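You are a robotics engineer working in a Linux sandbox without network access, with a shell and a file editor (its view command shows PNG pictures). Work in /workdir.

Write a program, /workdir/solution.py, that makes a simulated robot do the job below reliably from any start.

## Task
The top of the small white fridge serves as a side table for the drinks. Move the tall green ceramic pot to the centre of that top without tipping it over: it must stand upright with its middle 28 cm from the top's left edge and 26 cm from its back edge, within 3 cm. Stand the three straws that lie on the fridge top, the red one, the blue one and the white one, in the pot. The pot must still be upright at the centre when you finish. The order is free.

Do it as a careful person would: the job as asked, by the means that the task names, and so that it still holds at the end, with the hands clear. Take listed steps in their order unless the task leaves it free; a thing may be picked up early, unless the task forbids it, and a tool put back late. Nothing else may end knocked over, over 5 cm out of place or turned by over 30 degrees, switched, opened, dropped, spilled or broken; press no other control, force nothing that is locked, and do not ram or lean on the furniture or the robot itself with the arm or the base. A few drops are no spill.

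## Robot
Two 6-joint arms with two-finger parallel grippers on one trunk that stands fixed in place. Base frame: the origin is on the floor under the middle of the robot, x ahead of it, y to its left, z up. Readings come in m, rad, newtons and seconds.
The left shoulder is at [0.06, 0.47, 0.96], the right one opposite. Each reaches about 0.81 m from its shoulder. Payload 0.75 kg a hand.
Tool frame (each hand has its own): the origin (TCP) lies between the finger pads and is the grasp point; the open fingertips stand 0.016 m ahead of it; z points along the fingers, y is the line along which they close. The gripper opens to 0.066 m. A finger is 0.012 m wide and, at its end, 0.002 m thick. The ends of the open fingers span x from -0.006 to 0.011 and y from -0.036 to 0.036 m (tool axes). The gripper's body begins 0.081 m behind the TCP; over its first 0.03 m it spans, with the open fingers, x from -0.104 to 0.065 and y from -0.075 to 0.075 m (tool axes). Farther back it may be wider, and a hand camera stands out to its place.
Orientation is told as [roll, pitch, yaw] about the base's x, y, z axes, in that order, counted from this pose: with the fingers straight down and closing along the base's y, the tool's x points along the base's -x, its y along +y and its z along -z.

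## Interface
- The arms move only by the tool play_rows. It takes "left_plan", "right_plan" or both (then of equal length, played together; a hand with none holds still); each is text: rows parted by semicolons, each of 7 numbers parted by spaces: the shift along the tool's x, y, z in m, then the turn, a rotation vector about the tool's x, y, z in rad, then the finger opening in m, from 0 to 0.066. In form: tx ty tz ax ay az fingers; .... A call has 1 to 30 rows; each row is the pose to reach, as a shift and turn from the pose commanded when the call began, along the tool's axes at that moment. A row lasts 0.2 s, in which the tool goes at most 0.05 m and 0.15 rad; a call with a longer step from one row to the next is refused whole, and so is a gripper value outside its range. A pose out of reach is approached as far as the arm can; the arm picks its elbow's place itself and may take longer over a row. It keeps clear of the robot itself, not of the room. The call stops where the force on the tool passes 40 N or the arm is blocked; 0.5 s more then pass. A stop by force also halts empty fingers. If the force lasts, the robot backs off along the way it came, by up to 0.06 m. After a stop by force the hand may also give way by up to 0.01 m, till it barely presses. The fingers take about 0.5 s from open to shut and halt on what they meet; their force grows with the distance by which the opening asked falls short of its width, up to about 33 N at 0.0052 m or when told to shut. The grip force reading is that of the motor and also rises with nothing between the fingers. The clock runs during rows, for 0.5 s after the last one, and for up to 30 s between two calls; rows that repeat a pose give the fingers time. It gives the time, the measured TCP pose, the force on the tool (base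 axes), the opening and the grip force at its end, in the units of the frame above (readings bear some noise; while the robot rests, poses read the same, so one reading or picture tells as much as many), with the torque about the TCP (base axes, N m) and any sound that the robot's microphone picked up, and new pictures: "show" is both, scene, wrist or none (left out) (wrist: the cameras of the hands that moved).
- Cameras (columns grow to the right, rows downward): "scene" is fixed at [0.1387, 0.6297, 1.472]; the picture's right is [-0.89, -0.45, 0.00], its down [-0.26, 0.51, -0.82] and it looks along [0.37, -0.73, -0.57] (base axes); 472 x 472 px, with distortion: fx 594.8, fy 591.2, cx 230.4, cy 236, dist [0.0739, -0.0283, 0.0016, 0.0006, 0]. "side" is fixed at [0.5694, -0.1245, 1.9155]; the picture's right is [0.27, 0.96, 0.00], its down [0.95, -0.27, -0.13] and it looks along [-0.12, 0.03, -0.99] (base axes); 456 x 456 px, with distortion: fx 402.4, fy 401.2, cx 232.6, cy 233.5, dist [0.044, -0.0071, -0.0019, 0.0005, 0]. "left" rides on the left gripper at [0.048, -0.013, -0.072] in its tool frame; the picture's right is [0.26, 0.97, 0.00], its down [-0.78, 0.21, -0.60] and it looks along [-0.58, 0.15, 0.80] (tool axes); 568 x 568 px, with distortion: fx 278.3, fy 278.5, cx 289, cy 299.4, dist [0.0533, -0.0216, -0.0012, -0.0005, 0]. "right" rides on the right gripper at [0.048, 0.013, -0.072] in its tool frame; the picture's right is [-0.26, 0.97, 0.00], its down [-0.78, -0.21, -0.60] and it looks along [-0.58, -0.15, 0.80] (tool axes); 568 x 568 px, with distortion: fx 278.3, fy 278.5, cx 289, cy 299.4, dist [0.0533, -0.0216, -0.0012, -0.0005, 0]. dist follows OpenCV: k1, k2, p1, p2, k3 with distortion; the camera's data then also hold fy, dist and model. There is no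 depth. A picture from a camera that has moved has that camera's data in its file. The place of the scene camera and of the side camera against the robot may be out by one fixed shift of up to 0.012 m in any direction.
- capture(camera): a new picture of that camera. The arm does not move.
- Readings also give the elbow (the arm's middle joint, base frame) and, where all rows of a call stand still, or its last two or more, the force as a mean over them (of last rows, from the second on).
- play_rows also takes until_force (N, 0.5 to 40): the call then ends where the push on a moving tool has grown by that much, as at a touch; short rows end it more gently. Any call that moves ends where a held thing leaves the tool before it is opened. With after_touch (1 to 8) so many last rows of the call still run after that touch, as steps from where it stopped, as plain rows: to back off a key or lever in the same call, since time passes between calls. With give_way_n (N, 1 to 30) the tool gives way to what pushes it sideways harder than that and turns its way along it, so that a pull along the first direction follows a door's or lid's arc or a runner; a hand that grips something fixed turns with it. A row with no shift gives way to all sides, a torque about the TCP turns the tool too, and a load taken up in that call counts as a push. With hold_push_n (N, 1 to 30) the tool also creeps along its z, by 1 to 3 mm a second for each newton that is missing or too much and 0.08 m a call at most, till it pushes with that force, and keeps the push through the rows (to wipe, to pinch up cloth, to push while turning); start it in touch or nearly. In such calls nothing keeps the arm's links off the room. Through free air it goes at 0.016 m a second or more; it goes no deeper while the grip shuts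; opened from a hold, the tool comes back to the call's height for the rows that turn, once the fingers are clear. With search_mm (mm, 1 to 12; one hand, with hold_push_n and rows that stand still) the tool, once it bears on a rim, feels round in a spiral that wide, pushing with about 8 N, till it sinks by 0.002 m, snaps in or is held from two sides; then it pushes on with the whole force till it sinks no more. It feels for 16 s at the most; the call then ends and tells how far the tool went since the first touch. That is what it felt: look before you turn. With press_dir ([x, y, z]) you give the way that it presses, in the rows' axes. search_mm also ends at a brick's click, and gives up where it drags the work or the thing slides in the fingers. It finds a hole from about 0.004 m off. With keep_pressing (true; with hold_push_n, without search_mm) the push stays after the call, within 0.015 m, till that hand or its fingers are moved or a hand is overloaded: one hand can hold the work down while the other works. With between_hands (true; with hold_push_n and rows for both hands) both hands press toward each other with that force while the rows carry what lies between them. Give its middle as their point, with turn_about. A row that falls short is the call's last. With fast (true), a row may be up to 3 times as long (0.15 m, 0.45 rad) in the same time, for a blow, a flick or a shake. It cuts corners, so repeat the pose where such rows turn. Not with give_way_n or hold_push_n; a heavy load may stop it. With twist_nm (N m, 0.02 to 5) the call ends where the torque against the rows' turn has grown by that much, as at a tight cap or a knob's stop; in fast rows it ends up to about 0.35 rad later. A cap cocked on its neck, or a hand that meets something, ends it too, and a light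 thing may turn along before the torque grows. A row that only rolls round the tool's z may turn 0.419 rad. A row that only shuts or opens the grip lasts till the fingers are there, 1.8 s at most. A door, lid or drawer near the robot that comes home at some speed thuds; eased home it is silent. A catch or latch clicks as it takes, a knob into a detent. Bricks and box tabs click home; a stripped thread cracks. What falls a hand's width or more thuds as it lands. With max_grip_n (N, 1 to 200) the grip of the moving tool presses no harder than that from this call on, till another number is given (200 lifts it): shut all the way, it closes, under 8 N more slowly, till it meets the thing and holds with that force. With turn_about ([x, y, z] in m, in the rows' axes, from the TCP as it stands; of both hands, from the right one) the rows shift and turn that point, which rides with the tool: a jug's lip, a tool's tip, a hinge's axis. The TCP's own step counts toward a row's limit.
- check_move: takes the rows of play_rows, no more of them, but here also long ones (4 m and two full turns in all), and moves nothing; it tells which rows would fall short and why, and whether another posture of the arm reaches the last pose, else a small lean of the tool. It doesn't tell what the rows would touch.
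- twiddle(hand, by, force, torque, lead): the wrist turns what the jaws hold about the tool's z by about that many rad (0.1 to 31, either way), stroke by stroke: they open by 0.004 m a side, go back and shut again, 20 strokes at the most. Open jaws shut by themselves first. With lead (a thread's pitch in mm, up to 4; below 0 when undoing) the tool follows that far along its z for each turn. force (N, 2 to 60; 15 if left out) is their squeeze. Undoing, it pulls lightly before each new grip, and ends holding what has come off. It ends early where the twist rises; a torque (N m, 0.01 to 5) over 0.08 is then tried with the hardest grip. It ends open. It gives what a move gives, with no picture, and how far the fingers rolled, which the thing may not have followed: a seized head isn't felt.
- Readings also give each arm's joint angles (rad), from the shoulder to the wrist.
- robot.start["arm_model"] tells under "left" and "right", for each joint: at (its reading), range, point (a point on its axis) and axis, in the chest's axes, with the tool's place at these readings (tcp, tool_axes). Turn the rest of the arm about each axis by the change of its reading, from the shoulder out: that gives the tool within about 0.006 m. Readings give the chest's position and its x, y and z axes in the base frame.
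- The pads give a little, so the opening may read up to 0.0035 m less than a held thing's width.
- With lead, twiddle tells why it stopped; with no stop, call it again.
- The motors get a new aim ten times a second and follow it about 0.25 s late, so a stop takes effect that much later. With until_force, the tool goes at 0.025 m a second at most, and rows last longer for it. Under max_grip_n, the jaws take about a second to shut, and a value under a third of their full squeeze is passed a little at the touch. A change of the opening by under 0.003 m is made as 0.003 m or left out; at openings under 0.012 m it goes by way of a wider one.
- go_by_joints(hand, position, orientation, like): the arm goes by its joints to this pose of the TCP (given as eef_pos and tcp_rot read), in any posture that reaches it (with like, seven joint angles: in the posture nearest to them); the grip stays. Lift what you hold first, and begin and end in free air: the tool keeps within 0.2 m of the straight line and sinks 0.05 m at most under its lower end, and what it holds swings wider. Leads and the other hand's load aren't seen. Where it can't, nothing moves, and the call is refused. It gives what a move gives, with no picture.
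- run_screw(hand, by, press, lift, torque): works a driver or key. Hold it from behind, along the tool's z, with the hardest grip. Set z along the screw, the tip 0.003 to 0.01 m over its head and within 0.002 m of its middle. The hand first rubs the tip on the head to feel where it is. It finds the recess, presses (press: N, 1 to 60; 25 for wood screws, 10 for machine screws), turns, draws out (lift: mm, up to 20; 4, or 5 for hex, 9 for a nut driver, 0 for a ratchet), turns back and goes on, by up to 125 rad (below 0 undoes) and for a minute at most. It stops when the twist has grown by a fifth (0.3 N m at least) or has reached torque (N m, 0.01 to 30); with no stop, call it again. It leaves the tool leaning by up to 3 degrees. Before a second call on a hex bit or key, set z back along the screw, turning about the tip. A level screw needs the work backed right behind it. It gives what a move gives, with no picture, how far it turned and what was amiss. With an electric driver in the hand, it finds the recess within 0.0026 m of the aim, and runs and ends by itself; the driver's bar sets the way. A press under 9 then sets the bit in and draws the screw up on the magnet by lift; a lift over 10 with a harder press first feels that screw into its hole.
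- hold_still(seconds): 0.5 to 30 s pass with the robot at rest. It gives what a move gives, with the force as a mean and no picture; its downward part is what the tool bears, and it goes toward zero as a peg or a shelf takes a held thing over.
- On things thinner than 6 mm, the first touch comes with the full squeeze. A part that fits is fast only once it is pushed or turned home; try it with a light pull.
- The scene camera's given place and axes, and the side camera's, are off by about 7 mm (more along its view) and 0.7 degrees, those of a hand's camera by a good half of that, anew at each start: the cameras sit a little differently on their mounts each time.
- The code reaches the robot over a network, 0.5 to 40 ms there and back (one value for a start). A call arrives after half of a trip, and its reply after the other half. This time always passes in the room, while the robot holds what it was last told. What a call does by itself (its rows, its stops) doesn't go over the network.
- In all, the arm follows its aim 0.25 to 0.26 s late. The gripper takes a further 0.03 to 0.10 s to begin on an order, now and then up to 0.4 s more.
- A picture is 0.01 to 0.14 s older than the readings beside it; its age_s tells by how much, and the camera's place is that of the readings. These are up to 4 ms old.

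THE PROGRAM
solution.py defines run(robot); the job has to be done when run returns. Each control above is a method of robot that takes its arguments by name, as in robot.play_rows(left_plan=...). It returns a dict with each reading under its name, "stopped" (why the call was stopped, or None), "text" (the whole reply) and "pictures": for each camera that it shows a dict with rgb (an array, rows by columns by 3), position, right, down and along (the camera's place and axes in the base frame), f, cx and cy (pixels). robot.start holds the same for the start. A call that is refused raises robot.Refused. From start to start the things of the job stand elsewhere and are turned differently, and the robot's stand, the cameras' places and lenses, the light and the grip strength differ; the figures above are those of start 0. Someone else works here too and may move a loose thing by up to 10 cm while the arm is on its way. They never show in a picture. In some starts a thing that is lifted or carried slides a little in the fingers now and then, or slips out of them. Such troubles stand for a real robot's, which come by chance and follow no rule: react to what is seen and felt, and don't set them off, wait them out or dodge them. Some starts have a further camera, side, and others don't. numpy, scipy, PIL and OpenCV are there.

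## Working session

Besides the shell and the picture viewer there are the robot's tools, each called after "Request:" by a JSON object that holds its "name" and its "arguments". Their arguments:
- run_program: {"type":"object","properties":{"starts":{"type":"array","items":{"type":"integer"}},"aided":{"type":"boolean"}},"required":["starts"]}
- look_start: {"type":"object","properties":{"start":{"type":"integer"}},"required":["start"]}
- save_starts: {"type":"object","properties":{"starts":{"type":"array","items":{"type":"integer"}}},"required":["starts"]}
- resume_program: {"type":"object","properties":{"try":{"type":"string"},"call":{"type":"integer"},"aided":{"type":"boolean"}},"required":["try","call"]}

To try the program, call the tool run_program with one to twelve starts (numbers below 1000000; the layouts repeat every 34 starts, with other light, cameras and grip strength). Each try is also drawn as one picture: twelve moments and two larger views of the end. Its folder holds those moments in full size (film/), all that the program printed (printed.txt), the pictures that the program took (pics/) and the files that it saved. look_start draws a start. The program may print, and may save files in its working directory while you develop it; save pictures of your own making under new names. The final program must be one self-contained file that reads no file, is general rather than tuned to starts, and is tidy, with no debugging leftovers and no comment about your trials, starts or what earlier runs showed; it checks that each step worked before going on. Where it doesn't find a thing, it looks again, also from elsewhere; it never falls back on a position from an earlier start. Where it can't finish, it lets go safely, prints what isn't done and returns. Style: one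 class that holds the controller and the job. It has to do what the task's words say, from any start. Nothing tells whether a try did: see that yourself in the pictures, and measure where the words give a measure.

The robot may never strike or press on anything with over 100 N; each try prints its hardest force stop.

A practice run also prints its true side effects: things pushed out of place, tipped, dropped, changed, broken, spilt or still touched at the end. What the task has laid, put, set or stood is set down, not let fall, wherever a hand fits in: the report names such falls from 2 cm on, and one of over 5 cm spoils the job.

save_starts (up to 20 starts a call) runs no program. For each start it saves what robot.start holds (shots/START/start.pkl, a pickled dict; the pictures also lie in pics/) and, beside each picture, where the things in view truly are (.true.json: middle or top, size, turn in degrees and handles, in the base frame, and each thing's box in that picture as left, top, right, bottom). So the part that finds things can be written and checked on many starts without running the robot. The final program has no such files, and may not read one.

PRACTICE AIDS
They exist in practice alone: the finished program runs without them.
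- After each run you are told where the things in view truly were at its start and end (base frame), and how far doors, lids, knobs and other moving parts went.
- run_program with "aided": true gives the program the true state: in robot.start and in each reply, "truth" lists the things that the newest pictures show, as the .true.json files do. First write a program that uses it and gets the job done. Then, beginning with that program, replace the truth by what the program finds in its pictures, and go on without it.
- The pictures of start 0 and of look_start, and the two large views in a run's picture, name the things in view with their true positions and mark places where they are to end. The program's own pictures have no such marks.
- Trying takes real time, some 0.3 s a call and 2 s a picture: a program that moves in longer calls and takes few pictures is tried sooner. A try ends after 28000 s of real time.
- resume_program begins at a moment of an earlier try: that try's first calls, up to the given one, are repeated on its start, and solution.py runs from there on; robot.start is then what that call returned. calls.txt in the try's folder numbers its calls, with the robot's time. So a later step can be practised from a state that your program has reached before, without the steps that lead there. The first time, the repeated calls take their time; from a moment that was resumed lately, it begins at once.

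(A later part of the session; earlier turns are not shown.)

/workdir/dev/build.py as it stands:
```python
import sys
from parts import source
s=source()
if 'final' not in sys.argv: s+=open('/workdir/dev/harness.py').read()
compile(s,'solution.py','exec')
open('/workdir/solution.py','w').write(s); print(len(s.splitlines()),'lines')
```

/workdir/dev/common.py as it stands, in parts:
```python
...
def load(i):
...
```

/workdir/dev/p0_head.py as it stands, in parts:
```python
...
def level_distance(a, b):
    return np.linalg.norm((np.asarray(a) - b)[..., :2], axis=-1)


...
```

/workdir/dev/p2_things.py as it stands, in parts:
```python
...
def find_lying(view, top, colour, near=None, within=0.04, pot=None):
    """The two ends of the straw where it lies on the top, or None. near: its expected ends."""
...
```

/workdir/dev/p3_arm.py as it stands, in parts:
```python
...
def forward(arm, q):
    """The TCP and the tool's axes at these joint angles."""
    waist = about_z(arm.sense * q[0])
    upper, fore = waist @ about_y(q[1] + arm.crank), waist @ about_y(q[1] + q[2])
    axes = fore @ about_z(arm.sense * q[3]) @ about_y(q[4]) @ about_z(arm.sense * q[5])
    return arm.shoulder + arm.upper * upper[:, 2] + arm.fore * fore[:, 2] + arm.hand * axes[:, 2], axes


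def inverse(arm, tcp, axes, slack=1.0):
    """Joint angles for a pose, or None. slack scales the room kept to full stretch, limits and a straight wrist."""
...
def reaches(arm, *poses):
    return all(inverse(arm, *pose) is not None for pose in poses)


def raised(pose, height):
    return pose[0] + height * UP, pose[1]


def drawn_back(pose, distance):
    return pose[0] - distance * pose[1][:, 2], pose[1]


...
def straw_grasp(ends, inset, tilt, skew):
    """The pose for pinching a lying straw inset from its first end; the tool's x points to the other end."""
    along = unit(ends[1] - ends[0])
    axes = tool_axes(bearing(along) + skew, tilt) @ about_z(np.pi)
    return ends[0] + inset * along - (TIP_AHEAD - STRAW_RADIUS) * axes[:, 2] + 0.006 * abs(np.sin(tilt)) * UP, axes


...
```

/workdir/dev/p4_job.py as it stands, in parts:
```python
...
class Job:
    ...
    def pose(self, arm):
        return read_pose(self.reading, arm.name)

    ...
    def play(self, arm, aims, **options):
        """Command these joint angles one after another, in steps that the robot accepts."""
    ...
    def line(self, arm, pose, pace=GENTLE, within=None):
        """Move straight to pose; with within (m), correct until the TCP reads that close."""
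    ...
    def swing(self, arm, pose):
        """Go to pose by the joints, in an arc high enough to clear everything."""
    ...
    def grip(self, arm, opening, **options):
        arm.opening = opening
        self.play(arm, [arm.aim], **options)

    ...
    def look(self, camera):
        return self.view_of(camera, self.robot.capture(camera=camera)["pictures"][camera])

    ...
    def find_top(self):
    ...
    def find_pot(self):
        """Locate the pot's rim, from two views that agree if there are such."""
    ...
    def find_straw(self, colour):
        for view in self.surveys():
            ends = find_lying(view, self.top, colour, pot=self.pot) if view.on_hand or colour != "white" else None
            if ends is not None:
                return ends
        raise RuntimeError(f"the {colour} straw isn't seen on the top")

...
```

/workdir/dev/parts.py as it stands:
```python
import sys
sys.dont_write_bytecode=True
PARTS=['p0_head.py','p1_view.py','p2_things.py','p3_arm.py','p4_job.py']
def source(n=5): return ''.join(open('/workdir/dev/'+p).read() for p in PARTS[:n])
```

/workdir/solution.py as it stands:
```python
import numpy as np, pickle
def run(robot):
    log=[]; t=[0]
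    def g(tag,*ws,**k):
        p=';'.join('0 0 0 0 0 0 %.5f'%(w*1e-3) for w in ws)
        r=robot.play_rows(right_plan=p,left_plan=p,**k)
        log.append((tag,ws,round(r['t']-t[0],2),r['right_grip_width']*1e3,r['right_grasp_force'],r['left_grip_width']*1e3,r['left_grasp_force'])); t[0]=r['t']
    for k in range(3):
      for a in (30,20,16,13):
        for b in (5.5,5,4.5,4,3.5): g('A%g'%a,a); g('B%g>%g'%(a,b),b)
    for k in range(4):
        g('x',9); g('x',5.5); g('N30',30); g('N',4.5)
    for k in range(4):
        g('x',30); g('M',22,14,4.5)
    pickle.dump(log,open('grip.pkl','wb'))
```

```bash
cd /workdir/dev; python3 -B -c "
import pickle
for f in ('012_start16','012_start5'):
  L=pickle.load(open(f'/workdir/runs/{f}/grip.pkl','rb'))
  for h,i in (('R',3),('L',5)):
    print(f,h,' '.join('%g>%.2f'%(l[1][-1],l[i]) for l in L[32:120]))
  print([l[2] for l in L[:12]])
"
```

```text
012_start16 R 13>13.00 5>5.90 13>13.00 4.5>4.00 13>13.00 4>4.00 13>13.00 3.5>4.00 30>30.10 5.5>5.90 30>30.10 5>5.90 30>30.10 4.5>4.00 30>30.10 4>4.00 30>30.10 3.5>4.00 20>20.00 5.5>5.90 20>20.00 5>5.90 20>20.00 4.5>4.00 20>20.00 4>4.10 20>20.20 3.5>4.10 16>16.00 5.5>6.30 16>16.40 5>4.50 16>15.50 4.5>5.00 16>16.00 4>4.00 16>16.00 3.5>4.10 13>13.10 5.5>6.10 13>13.10 5>4.30 13>13.30 4.5>4.50 13>12.40 4>5.00 13>13.00 3.5>4.00 30>30.10 5.5>6.10 30>30.10 5>4.10 30>30.10 4.5>4.10 30>30.20 4>4.30 30>30.40 3.5>2.90 20>19.80 5.5>5.60 20>19.60 5>5.20 20>20.20 4.5>4.30 20>20.30 4>4.90 20>19.80 3.5>3.60 16>15.70 5.5>5.20 16>16.20 5>4.30 16>16.40 4.5>4.90 16>15.80 4>3.60 16>15.70 3.5>3.20 13>13.10 5.5>6.50 13>13.30 5>4.90 13>12.80 4.5>3.80 13>12.80 4>3.40 13>13.30 3.5>2.70
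012_start16 L 13>13.00 5>5.90 13>13.00 4.5>3.80 13>12.80 4>3.40 13>12.40 3.5>3.10 30>30.10 5.5>6.10 30>30.10 5>4.10 30>30.10 4.5>4.30 30>30.20 4>4.70 30>29.50 3.5>3.10 20>20.20 5.5>6.10 20>20.20 5>4.50 20>20.50 4.5>4.90 20>20.00 4>4.00 20>20.00 3.5>3.80 16>15.80 5.5>5.60 16>15.50 5>5.00 16>16.00 4.5>4.00 16>16.00 4>4.10 16>16.00 3.5>4.10 13>13.10 5.5>6.30 13>13.30 5>4.50 13>12.40 4.5>5.00 13>13.00 4>4.10 13>13.10 3.5>4.10 30>30.20 5.5>6.50 30>30.40 5>4.70 30>29.70 4.5>5.60 30>30.40 4>4.90 30>29.90 3.5>4.00 20>20.00 5.5>5.80 20>19.80 5>5.60 20>19.40 4.5>5.00 20>20.20 4>4.10 20>20.20 3.5>4.10 16>16.20 5.5>6.50 16>16.40 5>4.90 16>15.80 4.5>3.80 16>15.70 4>3.40 16>15.50 3.5>3.10 13>13.00 5.5>5.90 13>13.00 5>5.80 13>12.80 4.5>3.80 13>12.80 4>3.20 13>13.30 3.5>2.50
[0.9, 1.0, 0.9, 0.9, 0.9, 0.9, 0.9, 1.0, 0.9, 0.9, 0.9, 0.9]
012_start5 R 13>13.10 5>6.00 13>13.10 4.5>3.90 13>13.10 4>3.90 13>13.10 3.5>3.90 30>29.90 5.5>6.00 30>29.90 5>6.00 30>29.90 4.5>3.90 30>29.90 4>3.90 30>29.90 3.5>3.90 20>20.00 5.5>6.00 20>20.00 5>6.00 20>20.00 4.5>3.90 20>20.00 4>3.90 20>20.00 3.5>3.90 16>15.90 5.5>5.70 16>15.90 5>5.50 16>15.40 4.5>5.10 16>16.10 4>3.90 16>16.10 3.5>3.90 13>13.10 5.5>6.00 13>13.10 5>4.10 13>13.10 4.5>4.10 13>13.10 4>4.40 13>13.30 3.5>2.80 30>29.70 5.5>5.50 30>30.60 5>4.80 30>29.90 4.5>3.90 30>29.90 4>3.70 30>29.70 3.5>3.50 20>20.50 5.5>4.80 20>19.80 5>5.70 20>19.80 4.5>5.30 20>20.50 4>4.80 20>19.80 3.5>3.50 16>15.40 5.5>5.10 16>16.10 5>3.90 16>16.10 4.5>3.90 16>16.10 4>4.10 16>16.10 3.5>4.10 13>13.10 5.5>6.20 13>13.30 5>4.60 13>12.60 4.5>5.30 13>13.10 4>4.40 13>13.30 3.5>2.50
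012_start5 L 13>13.10 5>6.00 13>13.10 4.5>3.90 13>13.10 4>3.90 13>13.10 3.5>3.90 30>29.90 5.5>6.00 30>29.90 5>6.00 30>29.90 4.5>3.90 30>29.90 4>3.90 30>29.90 3.5>3.90 20>20.00 5.5>6.00 20>20.00 5>6.00 20>20.00 4.5>3.90 20>20.00 4>3.90 20>20.00 3.5>3.90 16>16.10 5.5>6.00 16>16.10 5>6.00 16>16.10 4.5>3.90 16>16.10 4>4.10 16>16.10 3.5>4.10 13>13.10 5.5>6.20 13>13.10 5>4.60 13>13.60 4.5>4.80 13>12.90 4>3.90 13>12.90 3.5>3.70 30>29.70 5.5>5.30 30>30.40 5>4.60 30>29.70 4.5>5.30 30>30.40 4>4.60 30>29.70 3.5>3.00 20>20.00 5.5>6.20 20>20.20 5>4.60 20>19.60 4.5>5.30 20>20.20 4>4.40 20>20.50 3.5>2.80 16>15.90 5.5>5.50 16>15.40 5>5.10 16>16.10 4.5>3.90 16>16.10 4>3.90 16>16.10 3.5>3.90 13>13.10 5.5>6.20 13>13.10 5>4.10 13>13.10 4.5>4.40 13>13.30 4>4.60 13>12.60 3.5>3.50
[1.0, 0.9, 0.9, 1.0, 1.3, 1.0, 0.9, 0.9, 1.0, 0.9, 0.9, 1.2]
```

```bash
cd /workdir/dev; cat > gw.py <<'E'
import pickle,sys,glob
for f in sorted(glob.glob(f'/workdir/runs/{sys.argv[1]}*/log.pkl')):
    L=pickle.load(open(f,'rb'))['log']; last=None; s=''
    for l in L:
        if l[0]=='call' and l[2]=='play_rows' and 'right_plan' in l[3]:
            w=float(l[3]['right_plan'].split()[-1])*1e3; r=l[4]; cur=(w,round(r['right_grip_width']*1e3,1))
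            if cur!=last or r['stopped']: s+=' #%d:%g%s>%.1f/%.1f%s'%(l[1],w,'m%g'%l[3]['max_grip_n'] if 'max_grip_n' in l[3] else '',cur[1],r['right_grasp_force'],'!' if r['stopped'] else '')
            last=cur
    print(f[14:28],s)
E
python3 -B gw.py 005; python3 -B gw.py 006; python3 -B gw.py 009; python3 -B gw.py 007
```

```text
005_start2/log  #2:66>66.1/0.0 #5:45>44.9/0.1 #12:0m200>4.6/27.9 #23:40>40.6/0.0 #25:66>66.1/0.1 #32:45>44.9/0.0 #34:30>29.9/0.1 #42:30>29.6/0.0 #43:0m12>2.6/10.9 #61:30>29.6/0.0 #69:66>65.5/0.1 #74:45>44.7/0.0 #76:30>29.6/0.1 #83:30>29.3/0.1 #84:30>29.0/0.0 #85:0m12>2.3/11.4 #105:30>30.4/0.0 #113:66>66.1/0.1 #118:45>46.7/0.0 #121:30>31.3/0.2 #128:30>31.0/0.1 #129:30>30.7/0.0 #130:0m12>4.1/12.2 #131:0>3.5/10.9 #152:30>29.6/0.0 #160:66>65.5/0.0
006_start2/log  #2:66>66.1/0.0 #5:45>44.9/0.2 #11:0m200>4.1/28.3 #23:40>40.0/0.0 #25:66>66.1/0.0 #32:45>44.9/0.0 #34:24>24.1/0.0 #41:24>23.8/0.1 #43:24>24.1/0.1 #47:24>23.8/0.0 #48:0m3>1.7/16.2 #50:0>1.4/15.2 #69:30>29.6/0.1 #77:66>65.5/0.1 #82:45>44.7/0.1 #84:24>25.5/0.0 #91:24>24.9/0.1 #92:24>24.6/0.1 #93:24>25.5/0.0 #103:0m5>4.1/4.2 #124:30>30.2/0.0 #132:66>66.1/0.1 #137:45>45.2/0.0 #140:24>33.6/0.0 #141:24>24.6/0.1 #146:24>24.4/0.1 #147:24>23.8/0.0 #148:24>24.6/0.0 #158:0m8>4.1/5.3 #178:30>30.2/0.1 #186:66>66.1/0.0
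009_start1/log  #3:66>66.0/0.2 #12:45>45.0/0.2 #14:26>26.0/0.1 #21:26>25.5/0.2 #23:12>12.5/0.4 #24:8.7>9.6/0.8 #25:5.5>6.0/0.0 #26:8.2>7.8/0.0 #27:5>4.7/0.7 #28:8>7.0/0.2 #29:4.5>4.2/1.0 #30:8>8.3/0.1 #31:4>4.2/0.7 #32:8>8.3/0.0 #33:3.5>3.9/0.0 #34:8>7.5/0.0 #35:3>3.1/0.1 #36:8>8.1/0.0 #37:2.5>2.6/0.4 #38:30>28.3/0.0 #39:30>29.6/0.0 #41:66>65.5/0.0 #47:45>44.7/0.0 #49:26>25.5/0.0 #55:26>25.2/0.1 #56:26>24.7/0.2 #57:12>12.0/0.3 #59:5.5>6.0/0.1 #60:12>11.7/0.1 #61:5>5.5/0.6 #62:12>12.0/0.0 #63:4.5>4.2/1.3 #64:12>12.0/0.0 #65:4>3.9/1.0 #66:12>11.4/0.1 #67:3.5>3.6/2.7 #68:12>11.2/0.1 #69:3>3.4/3.5 #70:12>11.7/0.1 #71:2.5>2.6/3.1 #72:30>28.3/0.0 #73:30>29.6/0.0 #74:66>65.8/0.0 #80:45>44.7/0.1 #83:26>25.7/0.0 #89:26>25.5/0.1 #90:26>25.2/0.0 #91:26>24.7/0.0 #92:12>11.7/0.0 #93:9>9.4/0.2 #94:5.5>4.9/0.1 #95:9>7.3/0.0 #96:5>4.4/0.0 #97:9>8.3/0.0 #98:4.5>3.9/0.1 #99:9>9.1/0.0 #100:4>4.9/0.0 #101:9>9.1/0.0 #102:3.5>3.6/0.3 #103:9>8.6/0.1 #104:3>3.1/0.0 #105:9>9.1/0.0 #106:2.5>2.9/1.5 #107:30>28.3/0.1 #108:30>29.9/0.1
009_start12/lo  #3:66>65.9/0.1 #12:45>45.1/0.0 #14:26>25.9/0.0 #17:12>12.2/0.1 #18:8.7>8.0/0.1 #19:5.5>6.1/0.0 #20:8.2>8.0/0.1 #21:5>5.8/0.0 #22:8>7.7/0.0 #23:4.5>3.5/0.0 #24:8>7.0/0.1 #25:4>3.8/0.0 #26:8>8.0/0.0 #27:3.5>3.8/0.1 #28:8>7.7/0.0 #29:3>3.8/0.0 #30:8>7.4/0.1 #31:2.5>2.9/0.1 #32:30>30.1/0.1 #35:66>65.9/0.0 #41:45>45.1/0.1 #43:26>25.9/0.0 #49:26>26.2/0.8 #51:12>13.1/2.8 #53:5.5>7.0/2.8 #54:12>12.5/0.1 #55:5>5.1/1.0 #56:12>12.2/0.0 #57:4.5>5.4/0.0 #58:12>12.2/0.1 #59:4>4.5/0.1 #60:12>11.5/0.1 #61:3.5>3.2/0.3 #62:12>12.2/0.1 #63:3>2.9/1.1 #64:12>12.2/0.1 #65:2.5>2.6/2.5! #66:30>29.4/0.1 #68:66>65.6/0.0 #74:45>44.5/0.0 #76:26>25.6/0.1 #82:26>25.9/1.2 #84:12>13.1/3.7 #85:9>9.3/3.6 #86:5.5>6.7/3.2 #87:9>9.9/0.1 #88:5>4.5/0.1 #89:9>9.0/0.1 #90:4.5>3.8/0.1 #91:9>8.0/0.0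 #92:4>3.8/0.2 #93:9>9.9/0.1 #94:3.5>3.8/0.1 #95:9>9.6/0.1 #96:3>3.5/0.1 #97:9>9.0/0.0 #98:2.5>2.6/3.2 #99:30>29.8/0.0
009_start16/lo  #2:66>66.1/0.0 #10:45>45.0/0.1 #12:26>25.9/0.0 #16:26>25.6/0.0 #17:26>25.4/0.1 #18:12>12.2/0.0 #19:8.7>9.2/1.8 #20:5.5>5.9/2.0 #21:8.2>7.4/0.0 #22:5>5.0/1.7! #23:30>29.9/0.1 #24:30>30.1/0.1 #25:66>66.1/0.0 #31:45>45.0/0.1 #33:26>25.9/0.0 #37:26>25.7/0.0 #38:26>25.2/0.1 #39:12>12.2/0.1 #41:5.5>5.2/1.6! #42:30>29.7/0.1 #43:30>30.2/0.0 #44:66>66.1/0.1 #50:45>45.0/0.1 #52:26>25.9/0.2 #56:26>25.6/0.1 #57:26>24.8/0.1 #58:12>12.2/0.9 #59:9>9.2/1.8 #60:5.5>5.9/1.3 #61:9>9.4/0.1 #62:5>5.0/1.7! #63:30>30.1/0.1
009_start5/log  #2:66>66.0/0.1 #10:45>45.1/0.1 #12:26>26.0/0.2 #15:26>25.8/0.1 #16:26>25.5/0.0 #17:12>13.6/3.4 #18:8.7>10.8/5.8 #19:5.5>6.2/2.9 #20:8.2>9.2/0.1 #21:5>3.9/0.1 #22:8>8.0/0.0 #23:4.5>3.9/0.1 #24:8>7.6/0.2 #25:4>4.8/0.1 #26:8>7.8/0.1 #27:3.5>3.7/0.0 #28:8>7.4/0.1 #29:3>3.0/0.9 #30:8>8.0/0.1 #31:2.5>2.8/2.4 #32:30>29.7/0.1 #34:66>65.8/0.0 #40:45>44.6/0.0 #42:26>25.8/0.0 #45:26>25.3/0.1 #46:26>25.1/0.0 #47:12>13.1/3.6 #49:5.5>7.6/4.0 #50:12>11.7/0.0 #51:5>5.7/0.0 #52:12>11.7/0.0 #53:4.5>3.7/0.1 #54:12>11.5/0.1 #55:4>3.2/0.5 #56:12>12.2/0.2 #57:3.5>3.0/0.7 #58:12>12.0/0.1 #59:3>3.9/0.1 #60:12>11.7/0.1 #61:2.5>2.3/2.4 #62:30>30.4/0.2 #64:66>66.0/0.0 #70:45>45.1/0.1 #73:26>26.0/0.0 #77:26>25.5/0.1 #79:12>13.1/5.7 #80:9>9.7/4.7 #81:5.5>6.9/5.2 #82:9>9.2/0.0 #83:5>4.1/0.0 #84:9>8.3/0.1 #85:4.5>4.4/0.7 #86:9>8.7/0.1 #87:4>5.1/0.1 #88:9>9.9/0.0 #89:3.5>3.9/0.2 #90:9>9.9/0.1 #91:3>3.7/0.3 #92:9>9.2/0.0 #93:2.5>2.8/1.6 #94:30>29.7/0.1
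```

```bash
cd /workdir/dev; cat > exp4.py <<'E'

def _run(self):
    self.find_top(); self.find_pot(); arm=self.right; out=[]
    def order(*ws):
        r=self.robot.play_rows(right_plan=';'.join('0 0 0 0 0 0 %.5f'%(w*1e-3) for w in ws)); self.reading=r; arm.opening=ws[-1]*1e-3
        return r['right_grip_width']*1e3,r['right_grasp_force'],'!' if r['stopped'] else ''
    s='warm:'
    for k in range(4): s+=' %.1f/%.1f%s'%order(*[10,5.5]*8)+' t%.0f'%self.reading['t']
    out.append(s)
    for colour in ('white','blue','red'):
        ends=self.find_straw(colour); ends=ends[np.argsort(ends[:,0])]; style=(.04,.2,0.)
        if not reaches(arm,straw_grasp(ends,*style)): style=(.04,.3,-.1)
        arm.opening = WIDE_OPEN
        self.swing(arm, drawn_back(straw_grasp(ends, *style), 0.10))
        for distance in (0.035, 0.012):
            seen = find_lying(self.look(arm.name), self.top, colour, ends, 0.04 if distance > 0.02 else 0.02, self.pot)
            if seen is not None and level_distance(seen.mean(0),ends.mean(0))<.03: ends=seen
            grasp = straw_grasp(ends, *style)
            arm.opening = 0.045 if distance > 0.02 else 0.02
            self.line(arm, raised(grasp, distance), within=0.003)
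        zs=[self.pose(arm)[0][2]]
        while len(zs)<40:
            self.play(arm,[inverse(arm,*raised(forward(arm,arm.aim),-.003 if zs[-1]>.872 else -.001),slack=0)]); zs.append(self.pose(arm)[0][2])
            if len(zs)>3 and zs[-1]<.8695 and zs[-3]-zs[-1]<.0005: break
        s='%s z=%s\n '%(colour,' '.join('%.1f'%(z*1e3-860) for z in zs[-8:]))
        for a in np.arange(6.2,4.0,-.1):
            m=order(10)[0]; w,f,st=order(a); L=w-f/6.3
            s+=' [%.1f %.1f>%.1f/%.1f%s'%(m,a,w,f,st)
            if L<5.5:
                r=self.robot.capture(camera='right'); p=self.pose(arm)[0]
                t=min((t for t in r['truth'] if t['name']=='straw'),key=lambda t:abs(t['centre'][1]-p[1]))
                s+=' L%.1f z%.1f h%.0f'%(L,p[2]*1e3-860,t['foot_top_z'][1]*1e3-850)
                if t['foot_top_z'][1]<.8545: s+=' FLAT]'; break
            s+=']'
        out.append(s); order(20)
        self.line(arm, drawn_back(raised(self.pose(arm), 0.03), 0.07))
    print('\n'.join(out)); print(t)
Job.run=_run
E
python3 -B build.py; cat exp4.py >> ../solution.py
```

```text
992 lines
```

Request:
{"name": "run_program", "arguments": {"starts": [16,1,5], "aided": true}}

```text
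start 16: the program ran to its end; ended at 281 s after 242 calls; force stops 0; side effects: long straw broken; long straw broken; long straw broken; picture: runs/013_start16/film.png
truly, at the start (base frame, m): straw cup middle [0.574, 0.108, 0.898], turned -101.0 degrees; fridge top top [0.6, -0.01, 0.85], turned -90.0 degrees; straw middle [0.578, -0.1, 0.853], turned -90.0 degrees; straw cup top [0.574, 0.108, 0.859], turned -101.0 degrees; straw middle [0.578, -0.17, 0.853], turned -90.0 degrees; straw middle [0.598, -0.24, 0.853], turned -90.0 degrees; sponge middle [0.402, 0.621, 0.926]; dish brush middle [0.38, 0.46, 0.93], turned -85.0 degrees; dish cloth middle [0.572, 0.488, 0.911], its own corners [[0.445, 0.606, 0.913], [0.452, 0.369, 0.911], [0.692, 0.375, 0.911], [0.684, 0.612, 0.911]], 100% lying open
truly, at the end (base frame, m): straw cup middle [0.574, 0.108, 0.898], turned -101.0 degrees; fridge top top [0.6, -0.01, 0.85], turned -90.0 degrees; straw middle [0.58, -0.094, 0.852], turned -89.0 degrees; straw cup top [0.574, 0.108, 0.859], turned -101.0 degrees; straw middle [0.578, -0.159, 0.852], turned -88.0 degrees; straw middle [0.599, -0.236, 0.852], turned 89.0 degrees; sponge middle [0.402, 0.621, 0.926]; dish brush middle [0.38, 0.46, 0.93], turned -85.0 degrees; dish cloth middle [0.572, 0.488, 0.911], its own corners [[0.445, 0.606, 0.913], [0.452, 0.369, 0.911], [0.692, 0.375, 0.911], [0.684, 0.612, 0.911]], 100% lying open
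truly, parts that move: spray bottle trigger turns from 0 (shut) to 20 (open) degrees: -0 at the start, -0 to -0 on the way, -0 at the end
warm: 6.5/0.1 t14 5.9/0.1 t20 5.8/0.1 t29 5.6/0.0 t36
white z=13.7 10.5 9.3 8.9 7.7 6.7 6.5 6.5
  [10.6 6.2>6.1/0.1] [9.9 6.1>5.8/0.0] [9.5 6.0>6.7/0.1] [9.4 5.9>6.5/0.1] [10.4 5.8>5.6/0.0] [9.2 5.7>5.9/0.0] [10.1 5.6>4.7/0.0 L4.7 z6.8 h6] [9.4 5.5>5.4/0.1 L5.4 z6.5 h5] [10.4 5.4>4.9/0.1 L4.9 z6.5 h5] [9.5 5.3>5.9/0.1] [10.1 5.2>5.6/0.1] [9.2 5.1>4.3/0.1 L4.3 z6.8 h6] [10.3 5.0>4.7/0.1 L4.7 z6.7 h5] [9.4 4.9>4.9/0.4 L4.8 z6.6 h6] [9.5 4.8>4.9/0.2 L4.9 z6.7 h6] [9.7 4.7>4.1/1.2 L3.9 z6.7 h6] [10.3 4.6>4.3/0.1 L4.3 z6.7 h6] [10.4 4.5>4.9/0.1 L4.9 z6.8 h6] [9.5 4.4>5.2/0.0 L5.2 z6.7 h6] [10.3 4.3>4.3/0.1 L4.3 z6.8 h6] [10.4 4.2>4.7/0.1 L4.7 z6.8 h6] [9.5 4.1>5.0/0.0 L5.0 z6.8 h6]
blue z=17.4 14.3 11.0 8.7 8.5 6.8 6.7 6.6
  [10.3 6.2>5.8/1.1] [8.8 6.1>7.0/0.0] [10.1 6.0>6.1/0.0] [10.1 5.9>5.9/0.9] [9.7 5.8>5.9/0.3] [9.7 5.7>5.2/1.1 L5.0 z6.8 h6] [10.4 5.6>5.2/1.8 L4.9 z6.9 h6] [10.3 5.5>6.5/0.1] [10.4 5.4>5.2/1.3 L5.0 z7.1 h7] [10.3 5.3>5.0/1.8 L4.7 z7.0 h6] [10.1 5.2>5.0/1.7 L4.7 z6.9 h6] [10.1 5.1>4.9/1.9 L4.6 z6.9 h6] [9.9 5.0>4.9/0.1 L4.9 z6.8 h5] [9.5 4.9>5.0/0.1 L5.0 z7.0 h5] [10.1 4.8>4.3/0.0 L4.3 z6.9 h5] [10.3 4.7>4.5/0.1 L4.5 z7.2 h5] [9.2 4.6>4.3/0.1 L4.3 z6.5 h5] [10.3 4.5>4.5/0.0 L4.5 z6.4 h5] [10.3 4.4>4.7/0.2 L4.7 z6.8 h5] [9.0 4.3>4.0/0.0 L4.0 z6.8 h6] [9.7 4.2>3.8/0.0 L3.8 z6.7 h6] [9.4 4.1>4.3/0.1 L4.3 z6.6 h6]
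red z=16.0 12.5 9.3 8.0 7.7 6.8 6.7 6.7
  [10.1 6.2>7.4/1.1] [10.1 6.1>5.6/0.6] [9.2 6.0>7.0/0.0] [10.1 5.9>5.9/0.0] [10.1 5.8>5.4/1.5 L5.2 z6.7 h7] [10.4 5.7>6.1/0.0] [10.3 5.6>5.9/0.3] [10.1 5.5>5.0/0.1 L5.0 z7.3 h5] [10.1 5.4>5.6/0.1] [9.2 5.3>6.1/0.1] [10.3 5.2>4.3/0.0 L4.3 z7.2 h5] [10.3 5.1>4.7/0.1 L4.7 z7.1 h5] [9.4 5.0>4.9/0.1 L4.9 z7.1 h5] [9.9 4.9>5.8/0.0] [9.4 4.8>5.0/0.0 L5.0 z6.9 h5] [10.1 4.7>4.0/0.0 L4.0 z6.9 h5] [10.1 4.6>4.1/0.0 L4.1 z6.6 h5] [10.1 4.5>4.3/0.1 L4.3 z6.7 h5] [10.3 4.4>4.5/0.1 L4.5 z7.2 h5] [9.2 4.3>4.1/0.0 L4.1 z7.4 h5] [10.1 4.2>4.3/0.0 L4.3 z7.3 h5] [10.3 4.1>4.7/0.0 L4.7 z7.2 h5]
{'name': 'straw', 'centre': [0.58, -0.094, 0.852], 'size': [0.006, 0.006, 0.197], 'yaw': -89.0, 'tilt': 90, 'foot_top_z': [0.848, 0.855]}
calls 242 t 280.8

start 1: the program ran to its end; ended at 278 s after 253 calls; force stops 0; side effects: long straw broken; long straw broken; long straw broken; picture: runs/013_start1/film.png
truly, at the start (base frame, m): straw cup middle [0.411, -0.057, 0.898], turned 155.0 degrees; fridge top top [0.6, -0.06, 0.85], turned -90.0 degrees; straw middle [0.578, -0.15, 0.853], turned -90.0 degrees; straw cup top [0.411, -0.057, 0.859], turned 155.0 degrees; straw middle [0.578, -0.22, 0.853], turned -90.0 degrees; straw middle [0.598, -0.29, 0.853], turned -90.0 degrees; dish brush middle [0.38, 0.41, 0.93], turned -85.0 degrees
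truly, at the end (base frame, m): straw cup middle [0.411, -0.057, 0.898], turned 155.0 degrees; fridge top top [0.6, -0.06, 0.85], turned -90.0 degrees; straw middle [0.578, -0.151, 0.852], turned -90.0 degrees; straw cup top [0.411, -0.057, 0.859], turned 155.0 degrees; straw middle [0.578, -0.221, 0.852], turned -88.0 degrees; straw middle [0.599, -0.289, 0.852], turned -89.0 degrees; dish brush middle [0.38, 0.41, 0.93], turned -85.0 degrees; dish cloth middle [0.572, 0.438, 0.911], its own corners [[0.444, 0.556, 0.913], [0.452, 0.319, 0.911], [0.692, 0.325, 0.911], [0.684, 0.562, 0.911]], 100% lying open
truly, parts that move: spray bottle trigger turns from 0 (shut) to 20 (open) degrees: -0 at the start, -0 to -0 on the way, -0 at the end
warm: 5.7/0.1 t19 4.9/0.1 t25 4.9/0.1 t32 5.2/0.1 t42
white z=14.6 11.6 9.8 8.4 8.2 7.0 7.0 7.0
  [10.7 6.2>7.0/0.1] [9.6 6.1>6.0/0.0] [9.6 6.0>6.8/0.1] [9.4 5.9>5.7/1.2] [8.8 5.8>6.0/0.1] [9.6 5.7>6.2/0.0] [9.9 5.6>5.7/0.1] [8.8 5.5>5.2/1.2 L5.0 z6.3 h7] [9.6 5.4>5.7/0.1] [8.6 5.3>5.2/1.1 L5.0 z6.7 h7] [9.6 5.2>4.9/0.1 L4.9 z6.5 h6] [9.6 5.1>4.7/0.0 L4.7 z6.6 h6] [8.6 5.0>4.4/0.0 L4.4 z6.6 h6] [9.9 4.9>3.9/0.1 L3.9 z6.5 h6] [9.4 4.8>4.2/0.0 L4.2 z6.5 h6] [9.4 4.7>4.2/0.2 L4.2 z6.4 h6] [9.6 4.6>4.7/0.0 L4.7 z6.4 h6] [8.6 4.5>4.7/0.0 L4.7 z6.6 h6] [8.6 4.4>3.9/0.1 L3.9 z6.4 h6] [9.4 4.3>4.4/0.0 L4.4 z6.6 h6] [9.6 4.2>3.6/0.9 L3.5 z6.6 h7] [8.6 4.1>3.9/0.3 L3.9 z6.5 h6]
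blue z=17.8 15.2 12.1 8.1 7.6 7.1 7.0 6.9
  [10.7 6.2>7.0/1.2] [9.6 6.1>6.0/0.0] [9.6 6.0>5.2/0.2 L5.2 z6.5 h6] [9.9 5.9>5.7/0.0] [8.8 5.8>5.5/0.2 L5.5 z6.6 h6] [9.9 5.7>5.5/0.2 L5.5 z6.6 h6] [10.1 5.6>5.2/0.4 L5.1 z6.5 h6] [9.9 5.5>5.7/0.1] [8.8 5.4>5.7/0.1] [8.8 5.3>5.5/0.1 L5.5 z6.5 h6] [9.9 5.2>4.2/0.1 L4.2 z6.5 h5] [9.1 5.1>5.5/0.0] [8.3 5.0>5.5/0.0] [9.9 4.9>5.2/0.1 L5.2 z6.7 h5] [9.4 4.8>3.6/0.0 L3.6 z6.8 h5] [8.6 4.7>4.4/0.1 L4.4 z6.6 h5] [9.4 4.6>3.9/0.1 L3.9 z6.5 h5] [9.1 4.5>3.9/0.1 L3.9 z6.6 h5] [9.1 4.4>3.6/0.1 L3.6 z6.6 h5] [8.6 4.3>3.6/0.0 L3.6 z6.6 h5] [8.6 4.2>3.9/0.1 L3.9 z6.4 h5] [8.8 4.1>3.9/0.0 L3.9 z6.5 h5]
red z=11.8 11.6 10.1 8.5 7.6 7.2 7.1 7.1
  [10.4 6.2>5.7/1.1] [8.6 6.1>5.5/0.0] [10.4 6.0>6.5/0.1] [9.9 5.9>5.7/0.5] [9.1 5.8>5.5/0.4 L5.4 z6.8 h6] [9.9 5.7>5.7/0.5] [8.6 5.6>5.7/0.1] [8.8 5.5>5.5/0.4 L5.4 z6.9 h6] [9.9 5.4>5.2/0.5 L5.1 z6.8 h6] [9.1 5.3>4.7/0.1 L4.7 z6.7 h5] [8.6 5.2>4.4/0.0 L4.4 z6.7 h5] [10.1 5.1>4.2/0.0 L4.2 z6.7 h6] [9.1 5.0>4.2/0.1 L4.2 z6.8 h6] [9.4 4.9>4.4/0.1 L4.4 z6.8 h6] [9.6 4.8>5.5/0.2 L5.5 z6.6 h6] [9.9 4.7>5.2/0.0 L5.2 z6.8 h6] [9.4 4.6>3.9/0.1 L3.9 z6.9 h6] [8.8 4.5>5.2/0.0 L5.2 z6.9 h6] [9.1 4.4>3.6/0.1 L3.6 z6.8 h6] [8.6 4.3>4.7/0.1 L4.7 z6.7 h5] [8.3 4.2>3.6/0.1 L3.6 z6.9 h6] [8.8 4.1>3.4/0.5 L3.3 z6.9 h6]
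{'name': 'straw', 'centre': [0.578, -0.151, 0.852], 'size': [0.006, 0.006, 0.197], 'yaw': -90.0, 'tilt': 90, 'foot_top_z': [0.848, 0.856]}
calls 253 t 278.4

start 5: the program ran to its end; ended at 279 s after 248 calls; force stops 0; side effects: long straw broken; long straw broken; long straw broken; picture: runs/013_start5/film.png
truly, at the start (base frame, m): straw cup middle [0.592, 0.115, 0.898], turned -171.0 degrees; fridge top top [0.6, -0.06, 0.85], turned -90.0 degrees; straw middle [0.578, -0.15, 0.853], turned -90.0 degrees; straw cup top [0.592, 0.115, 0.859], turned -171.0 degrees; straw middle [0.578, -0.22, 0.853], turned -90.0 degrees; straw middle [0.598, -0.29, 0.853], turned -90.0 degrees; sponge middle [0.402, 0.571, 0.926]; dish brush middle [0.38, 0.41, 0.93], turned -85.0 degrees; dish cloth middle [0.572, 0.438, 0.911], its own corners [[0.444, 0.556, 0.913], [0.452, 0.319, 0.911], [0.692, 0.325, 0.911], [0.684, 0.562, 0.911]], 100% lying open
truly, at the end (base frame, m): straw cup middle [0.592, 0.115, 0.898], turned -171.0 degrees; fridge top top [0.6, -0.06, 0.85], turned -90.0 degrees; straw middle [0.579, -0.148, 0.852], turned -90.0 degrees; straw cup top [0.592, 0.115, 0.859], turned -171.0 degrees; straw middle [0.579, -0.214, 0.852], turned -90.0 degrees; straw middle [0.598, -0.286, 0.852], turned -90.0 degrees; dish brush middle [0.38, 0.41, 0.93], turned -85.0 degrees; dish cloth middle [0.572, 0.438, 0.911], its own corners [[0.444, 0.556, 0.913], [0.452, 0.319, 0.911], [0.692, 0.325, 0.911], [0.684, 0.562, 0.911]], 100% lying open
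truly, parts that move: spray bottle trigger turns from 0 (shut) to 20 (open) degrees: -0 at the start, -0 to -0 on the way, -0 at the end
warm: 4.6/0.1 t12 4.8/0.1 t19 4.6/0.0 t26 5.7/0.1 t33
white z=13.8 10.1 9.2 8.3 7.6 6.4 6.4 6.3
  [10.1 6.2>7.6/4.8] [10.3 6.1>6.4/0.0] [10.6 6.0>6.9/0.2] [9.9 5.9>6.0/0.1] [9.9 5.8>5.7/1.2] [9.7 5.7>5.3/1.1 L5.1 z6.5 h7] [10.3 5.6>5.3/2.1 L5.0 z6.5 h7] [10.3 5.5>5.3/1.6 L5.0 z6.5 h7] [10.3 5.4>5.3/1.4 L5.1 z6.4 h7] [10.1 5.3>5.1/1.5 L4.9 z6.4 h7] [9.9 5.2>4.6/0.1 L4.6 z6.5 h5] [9.2 5.1>4.8/0.1 L4.8 z6.5 h5] [9.9 5.0>5.7/0.0] [9.4 4.9>4.8/0.7 L4.7 z6.4 h5] [9.7 4.8>5.5/0.5 L5.4 z6.4 h5] [9.2 4.7>4.4/0.6 L4.3 z6.4 h5] [10.3 4.6>4.6/0.2 L4.6 z6.4 h5] [9.4 4.5>4.8/0.1 L4.8 z6.5 h5] [9.9 4.4>3.9/0.2 L3.9 z6.5 h5] [9.7 4.3>3.5/0.1 L3.5 z6.5 h5] [10.6 4.2>5.1/0.0 L5.1 z6.5 h5] [10.1 4.1>4.1/0.1 L4.1 z6.5 h5]
blue z=13.0 10.0 8.8 7.8 7.2 6.7 6.7
  [10.6 6.2>6.7/1.3] [10.3 6.1>6.9/0.1] [9.7 6.0>5.3/1.2 L5.1 z6.5 h7] [10.3 5.9>6.9/0.1] [9.7 5.8>6.7/0.0] [9.2 5.7>6.0/0.5] [9.9 5.6>6.0/0.9] [9.9 5.5>5.3/0.8 L5.2 z6.5 h7] [10.3 5.4>5.3/1.6 L5.0 z6.5 h7] [10.1 5.3>4.6/0.0 L4.6 z6.5 h5] [9.4 5.2>4.8/0.0 L4.8 z6.5 h5] [9.4 5.1>4.4/0.1 L4.4 z6.5 h5] [10.3 5.0>4.6/0.0 L4.6 z6.5 h5] [9.2 4.9>4.1/0.1 L4.1 z6.5 h5] [10.1 4.8>4.1/0.0 L4.1 z6.5 h5] [10.1 4.7>4.4/0.0 L4.4 z6.5 h5] [10.3 4.6>4.6/0.1 L4.6 z6.5 h5] [9.4 4.5>4.8/0.1 L4.8 z6.6 h5] [9.9 4.4>5.3/0.1 L5.3 z6.6 h5] [10.3 4.3>4.6/0.0 L4.6 z6.6 h5] [9.2 4.2>4.6/0.1 L4.6 z6.6 h5] [10.3 4.1>4.8/0.1 L4.8 z6.6 h5]
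red z=11.5 10.0 9.6 8.2 7.6 6.6 6.6 6.5
  [11.0 6.2>7.4/3.7] [10.3 6.1>6.7/0.2] [9.2 6.0>5.5/0.3 L5.5 z6.8 h6] [9.2 5.9>6.0/0.7] [9.9 5.8>6.0/0.3] [9.9 5.7>6.0/0.5] [9.9 5.6>5.7/1.0] [9.4 5.5>5.1/1.2 L4.9 z6.7 h6] [10.1 5.4>6.2/0.2] [10.1 5.3>6.2/0.4] [10.1 5.2>5.1/2.3 L4.7 z6.8 h6] [9.9 5.1>5.1/1.9 L4.8 z6.7 h6] [9.9 5.0>4.1/0.0 L4.1 z6.8 h5] [10.1 4.9>4.4/0.0 L4.4 z6.7 h5] [10.1 4.8>4.6/0.7 L4.5 z6.8 h5] [10.6 4.7>4.8/0.0 L4.8 z6.9 h5] [9.9 4.6>3.9/0.2 L3.9 z6.8 h5] [9.4 4.5>4.6/0.4 L4.5 z6.8 h5] [9.0 4.4>3.9/0.0 L3.9 z6.9 h5] [9.9 4.3>3.9/0.7 L3.8 z6.8 h5] [9.7 4.2>5.3/0.3 L5.3 z6.7 h5] [10.1 4.1>4.4/0.0 L4.4 z6.8 h5]
{'name': 'straw', 'centre': [0.579, -0.148, 0.852], 'size': [0.006, 0.006, 0.197], 'yaw': -90.0, 'tilt': 90, 'foot_top_z': [0.848, 0.855]}
calls 248 t 279.3
```

```bash
cd /workdir; cat > solution.py <<'E'
import numpy as np, time
def run(robot):
    s=[1]
    def g(*ws,move=False,**k):
        s[0]*=-1 if move else 1
        p=';'.join('%g 0 0 0 0 0 %.5f'%(0.003*s[0]*move,w*1e-3) for w in ws)
        return robot.play_rows(right_plan=p,**k)
    r=robot.check_move(right_plan='0 0 0 0 0 0 0.05'); print(sorted(r))
    for a,b in ((66,5),(45,5),(66,20),(20,5)):
        t0=g(a)['t']; r=g(b,move=True); out='%g>%g: %.2f:%.1f'%(a,b,r['t']-t0,r['right_grip_width']*1e3)
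        for k in range(9):
            r=robot.capture(camera='right'); out+=' %.2f:%.1f/%.1f'%(r['t']-t0,r['right_grip_width']*1e3,r['right_grasp_force'])
        print(out)
    for a,b in ((30,20),(30,12),(30,10),(30,8),(30,5),(13,5),(12,5),(11,5),(10,5),(9,5),(8,5),(7,5),(5,4),(5,10),(5,8),(5,7),(4,6)):
        ts=[]
        for k in range(3):
            g(30); t0=g(a)['t']; r=g(b); ts.append('%.2f:%.1f'%(r['t']-t0,r['right_grip_width']*1e3))
        print(a,b,*ts)
E
```

```text
(no output)
```

Request:
{"name": "run_program", "arguments": {"starts": [16], "aided": true}}

```text
start 16: the program crashed; ended at 2 s after 4 calls; force stops 0; side effects: none; picture: runs/014_start16/film.png
truly, at the start (base frame, m): straw cup middle [0.574, 0.108, 0.898], turned -101.0 degrees; fridge top top [0.6, -0.01, 0.85], turned -90.0 degrees; straw middle [0.578, -0.1, 0.853], turned -90.0 degrees; straw cup top [0.574, 0.108, 0.859], turned -101.0 degrees; straw middle [0.578, -0.17, 0.853], turned -90.0 degrees; straw middle [0.598, -0.24, 0.853], turned -90.0 degrees; sponge middle [0.402, 0.621, 0.926]; dish brush middle [0.38, 0.46, 0.93], turned -85.0 degrees; dish cloth middle [0.572, 0.488, 0.911], its own corners [[0.445, 0.606, 0.913], [0.452, 0.369, 0.911], [0.692, 0.375, 0.911], [0.684, 0.612, 0.911]], 100% lying open
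truly, at the end (base frame, m): straw cup middle [0.574, 0.108, 0.898], turned -101.0 degrees; fridge top top [0.6, -0.01, 0.85], turned -90.0 degrees; straw middle [0.578, -0.1, 0.853], turned -90.0 degrees; straw cup top [0.574, 0.108, 0.859], turned -101.0 degrees; straw middle [0.578, -0.17, 0.853], turned -90.0 degrees; straw middle [0.598, -0.24, 0.853], turned -90.0 degrees; sponge middle [0.402, 0.621, 0.926]; dish brush middle [0.38, 0.46, 0.93], turned -85.0 degrees; dish cloth middle [0.572, 0.488, 0.911], its own corners [[0.445, 0.606, 0.913], [0.452, 0.369, 0.911], [0.692, 0.375, 0.911], [0.684, 0.612, 0.911]], 100% lying open
['every row is in reach', 'pictures', 'stopped', 'text', 'truth']
Traceback (most recent call last):
  File "solution.py", line 12, in run
    r=robot.capture(camera='right'); out+=' %.2f:%.1f/%.1f'%(r['t']-t0,r['right_grip_width']*1e3,r['right_grasp_force'])
                                                             ~^^^^^
KeyError: 't'
```

```bash
cd /workdir; cat > solution.py <<'E'
import numpy as np, time, pickle
def run(robot):
    s=[1]; P=[]
    def g(*ws,move=False,**k):
        s[0]*=-1 if move else 1
        p=';'.join('%g 0 0 0 0 0 %.5f'%(0.003*s[0]*move,w*1e-3) for w in ws)
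        return robot.play_rows(right_plan=p,**k)
    r=robot.capture(camera='right'); print(sorted(r),r['text'][:300],{k:v for k,v in r['pictures']['right'].items() if k!='rgb'})
    for a,b in ((66,5),(66,5),(45,5),(66,20),(20,5),(10,5),(8,5),(6,5)):
        t0=g(a)['t']; r=g(b,move=True); out='%g>%g: %.2f:%.1f'%(a,b,r['t']-t0,r['right_grip_width']*1e3)
        if a==66 and b==5: P.append([robot.capture(camera='right')['pictures']['right'] for k in range(6)])
        r=robot.hold_still(seconds=.5); print(out,' %.2f:%.1f'%(r['t']-t0,r['right_grip_width']*1e3))
    pickle.dump(P,open('p.pkl','wb'))
    for a,b in ((30,20),(30,12),(30,10),(30,8),(30,5),(13,5),(12,5),(11,5),(10,5),(9,5),(8,5),(7,5),(5,4),(5,10),(5,8),(5,7),(4,6)):
        ts=[]
        for k in range(4):
            g(30); r0=g(a); r=g(b); ts.append('%.2f:%.1f>%.1f'%(r['t']-r0['t'],r0['right_grip_width']*1e3,r['right_grip_width']*1e3))
        print(a,b,*ts)
    print(r['text'])
E
```

```text
(no output)
```

Request:
{"name": "run_program", "arguments": {"starts": [16]}}

```text
start 16: the program ran to its end; ended at 206 s after 241 calls; force stops 0; side effects: none; picture: runs/015_start16/film.png
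truly, at the start (base frame, m): straw cup middle [0.574, 0.108, 0.898], turned -101.0 degrees; fridge top top [0.6, -0.01, 0.85], turned -90.0 degrees; straw middle [0.578, -0.1, 0.853], turned -90.0 degrees; straw cup top [0.574, 0.108, 0.859], turned -101.0 degrees; straw middle [0.578, -0.17, 0.853], turned -90.0 degrees; straw middle [0.598, -0.24, 0.853], turned -90.0 degrees; sponge middle [0.402, 0.621, 0.926]; dish brush middle [0.38, 0.46, 0.93], turned -85.0 degrees; dish cloth middle [0.572, 0.488, 0.911], its own corners [[0.445, 0.606, 0.913], [0.452, 0.369, 0.911], [0.692, 0.375, 0.911], [0.684, 0.612, 0.911]], 100% lying open
truly, at the end (base frame, m): straw cup middle [0.574, 0.108, 0.898], turned -101.0 degrees; fridge top top [0.6, -0.01, 0.85], turned -90.0 degrees; straw middle [0.578, -0.1, 0.853], turned -90.0 degrees; straw cup top [0.574, 0.108, 0.859], turned -101.0 degrees; straw middle [0.578, -0.17, 0.853], turned -90.0 degrees; straw middle [0.598, -0.24, 0.853], turned -90.0 degrees; sponge middle [0.402, 0.621, 0.926]; dish brush middle [0.38, 0.46, 0.93], turned -85.0 degrees; dish cloth middle [0.572, 0.488, 0.911], its own corners [[0.445, 0.606, 0.913], [0.452, 0.369, 0.911], [0.692, 0.375, 0.911], [0.684, 0.612, 0.911]], 100% lying open
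['pictures', 'stopped', 'taken', 'text'] taken {'position': array([ 0.3417, -0.2131,  1.1177]), 'right': array([ 0.2558,  0.9667, -0.0084]), 'down': array([ 0.7812, -0.2016,  0.5908]), 'along': array([ 0.5695, -0.1576, -0.8068]), 'f': 278.3, 'cx': 289.0, 'cy': 299.4, 'fy': 278.5, 'dist': array([ 0.0533, -0.0216, -0.0012, -0.0005,  0.    ]), 'model': 'radial', 'age_s': 0.028}
66>5: 1.20:5.4  2.40:5.4
66>5: 1.20:5.0  2.40:5.0
45>5: 0.70:5.9  1.70:5.9
66>20: 1.20:20.2  2.20:20.2
20>5: 0.80:4.3  1.80:4.3
10>5: 1.20:4.9  2.20:4.9
8>5: 1.20:5.6  2.20:5.6
6>5: 0.70:5.6  1.70:5.6
30 20 0.70:30.4>19.4 0.90:30.4>19.4 0.70:30.4>19.4 0.90:30.4>19.4
30 12 0.70:30.4>12.4 0.90:30.4>12.4 0.90:30.4>12.4 0.90:30.4>12.4
30 10 0.90:30.4>10.4 0.90:30.4>10.4 0.70:30.4>10.4 0.90:30.4>10.4
30 8 0.90:30.4>7.0 0.90:30.1>7.9 0.90:30.1>7.9 0.90:30.1>7.9
30 5 0.90:30.1>4.0 0.90:30.1>4.1 0.90:30.1>4.1 0.90:30.1>4.1
13 5 0.70:13.1>4.5 0.90:13.5>5.0 0.90:13.0>5.9 0.90:13.0>5.9
12 5 0.80:11.9>5.8 0.90:11.9>5.6 0.70:11.5>5.0 0.90:12.1>4.1
11 5 0.70:11.2>4.3 0.90:11.3>4.9 0.90:10.8>5.6 0.90:10.6>5.0
10 5 0.90:10.1>4.1 0.90:10.3>4.5 1.00:10.4>5.0 1.10:9.9>5.8
9 5 1.00:9.7>5.9 1.10:9.9>5.9 1.00:9.7>5.6 1.10:9.2>4.3
8 5 1.00:8.6>5.2 1.20:8.6>5.2 1.20:8.5>5.0 0.90:7.9>5.9
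7 5 1.00:7.9>5.9 0.70:5.9>5.9 0.70:5.9>5.9 0.70:5.9>5.9
5 4 0.70:4.0>4.0 0.70:4.1>4.1 0.70:4.1>4.1 0.70:4.3>4.3
5 10 0.90:4.7>9.4 0.70:4.9>9.5 0.90:5.2>10.3 0.70:4.3>10.4
5 8 1.20:4.9>7.7 0.70:5.6>7.2 1.20:4.3>8.6 0.70:5.2>8.5
5 7 1.20:4.9>7.7 0.70:5.6>6.8 0.70:5.9>5.9 0.70:5.8>5.8
4 6 1.20:3.6>5.0 1.20:4.3>6.7 1.20:3.2>6.5 0.70:4.7>4.7
t: 206.0
left_eef_pos: [0.3469, 0.6938, 1.033]
left_tcp_rot: [-0.019, 0.024, 0.0]
left_force: [-0.2, -0.2, -0.5]
left_mean force: [-0.12, 0.03, 0.01]
left_moment: [-0.02, 0.02, 0.02]
left_grip_width: 0.0661
left_grasp_force: 0.0
left_joint angles: [-0.661, 0.04, 0.0, 1.614, 0.0, 1.52, -0.663]
left_elbow: [0.1157, 0.5141, 1.2571]
right_eef_pos: [0.3895, -0.2251, 1.0454]
right_tcp_rot: [-0.007, 0.007, 0.0]
right_force: [-2.2, -1.8, -1.3]
right_mean force: [-1.42, -1.81, -1.82]
right_moment: [0.19, -0.04, 0.03]
right_grip_width: 0.0047
right_grasp_force: 0.1
right_joint angles: [0.641, 0.182, 0.0, 1.388, -0.002, 1.585, 0.639]
right_elbow: [0.1501, -0.4032, 1.2439]
right joints allow a turn about the tool's z of: [2.269, -3.665]
chest position: [0.0, 0.0001, 0.96]
chest axes: [[1.0, 0.0, 0.0], [0.0, 1.0, 0.0], [0.0, 0.0, 1.0]]
```

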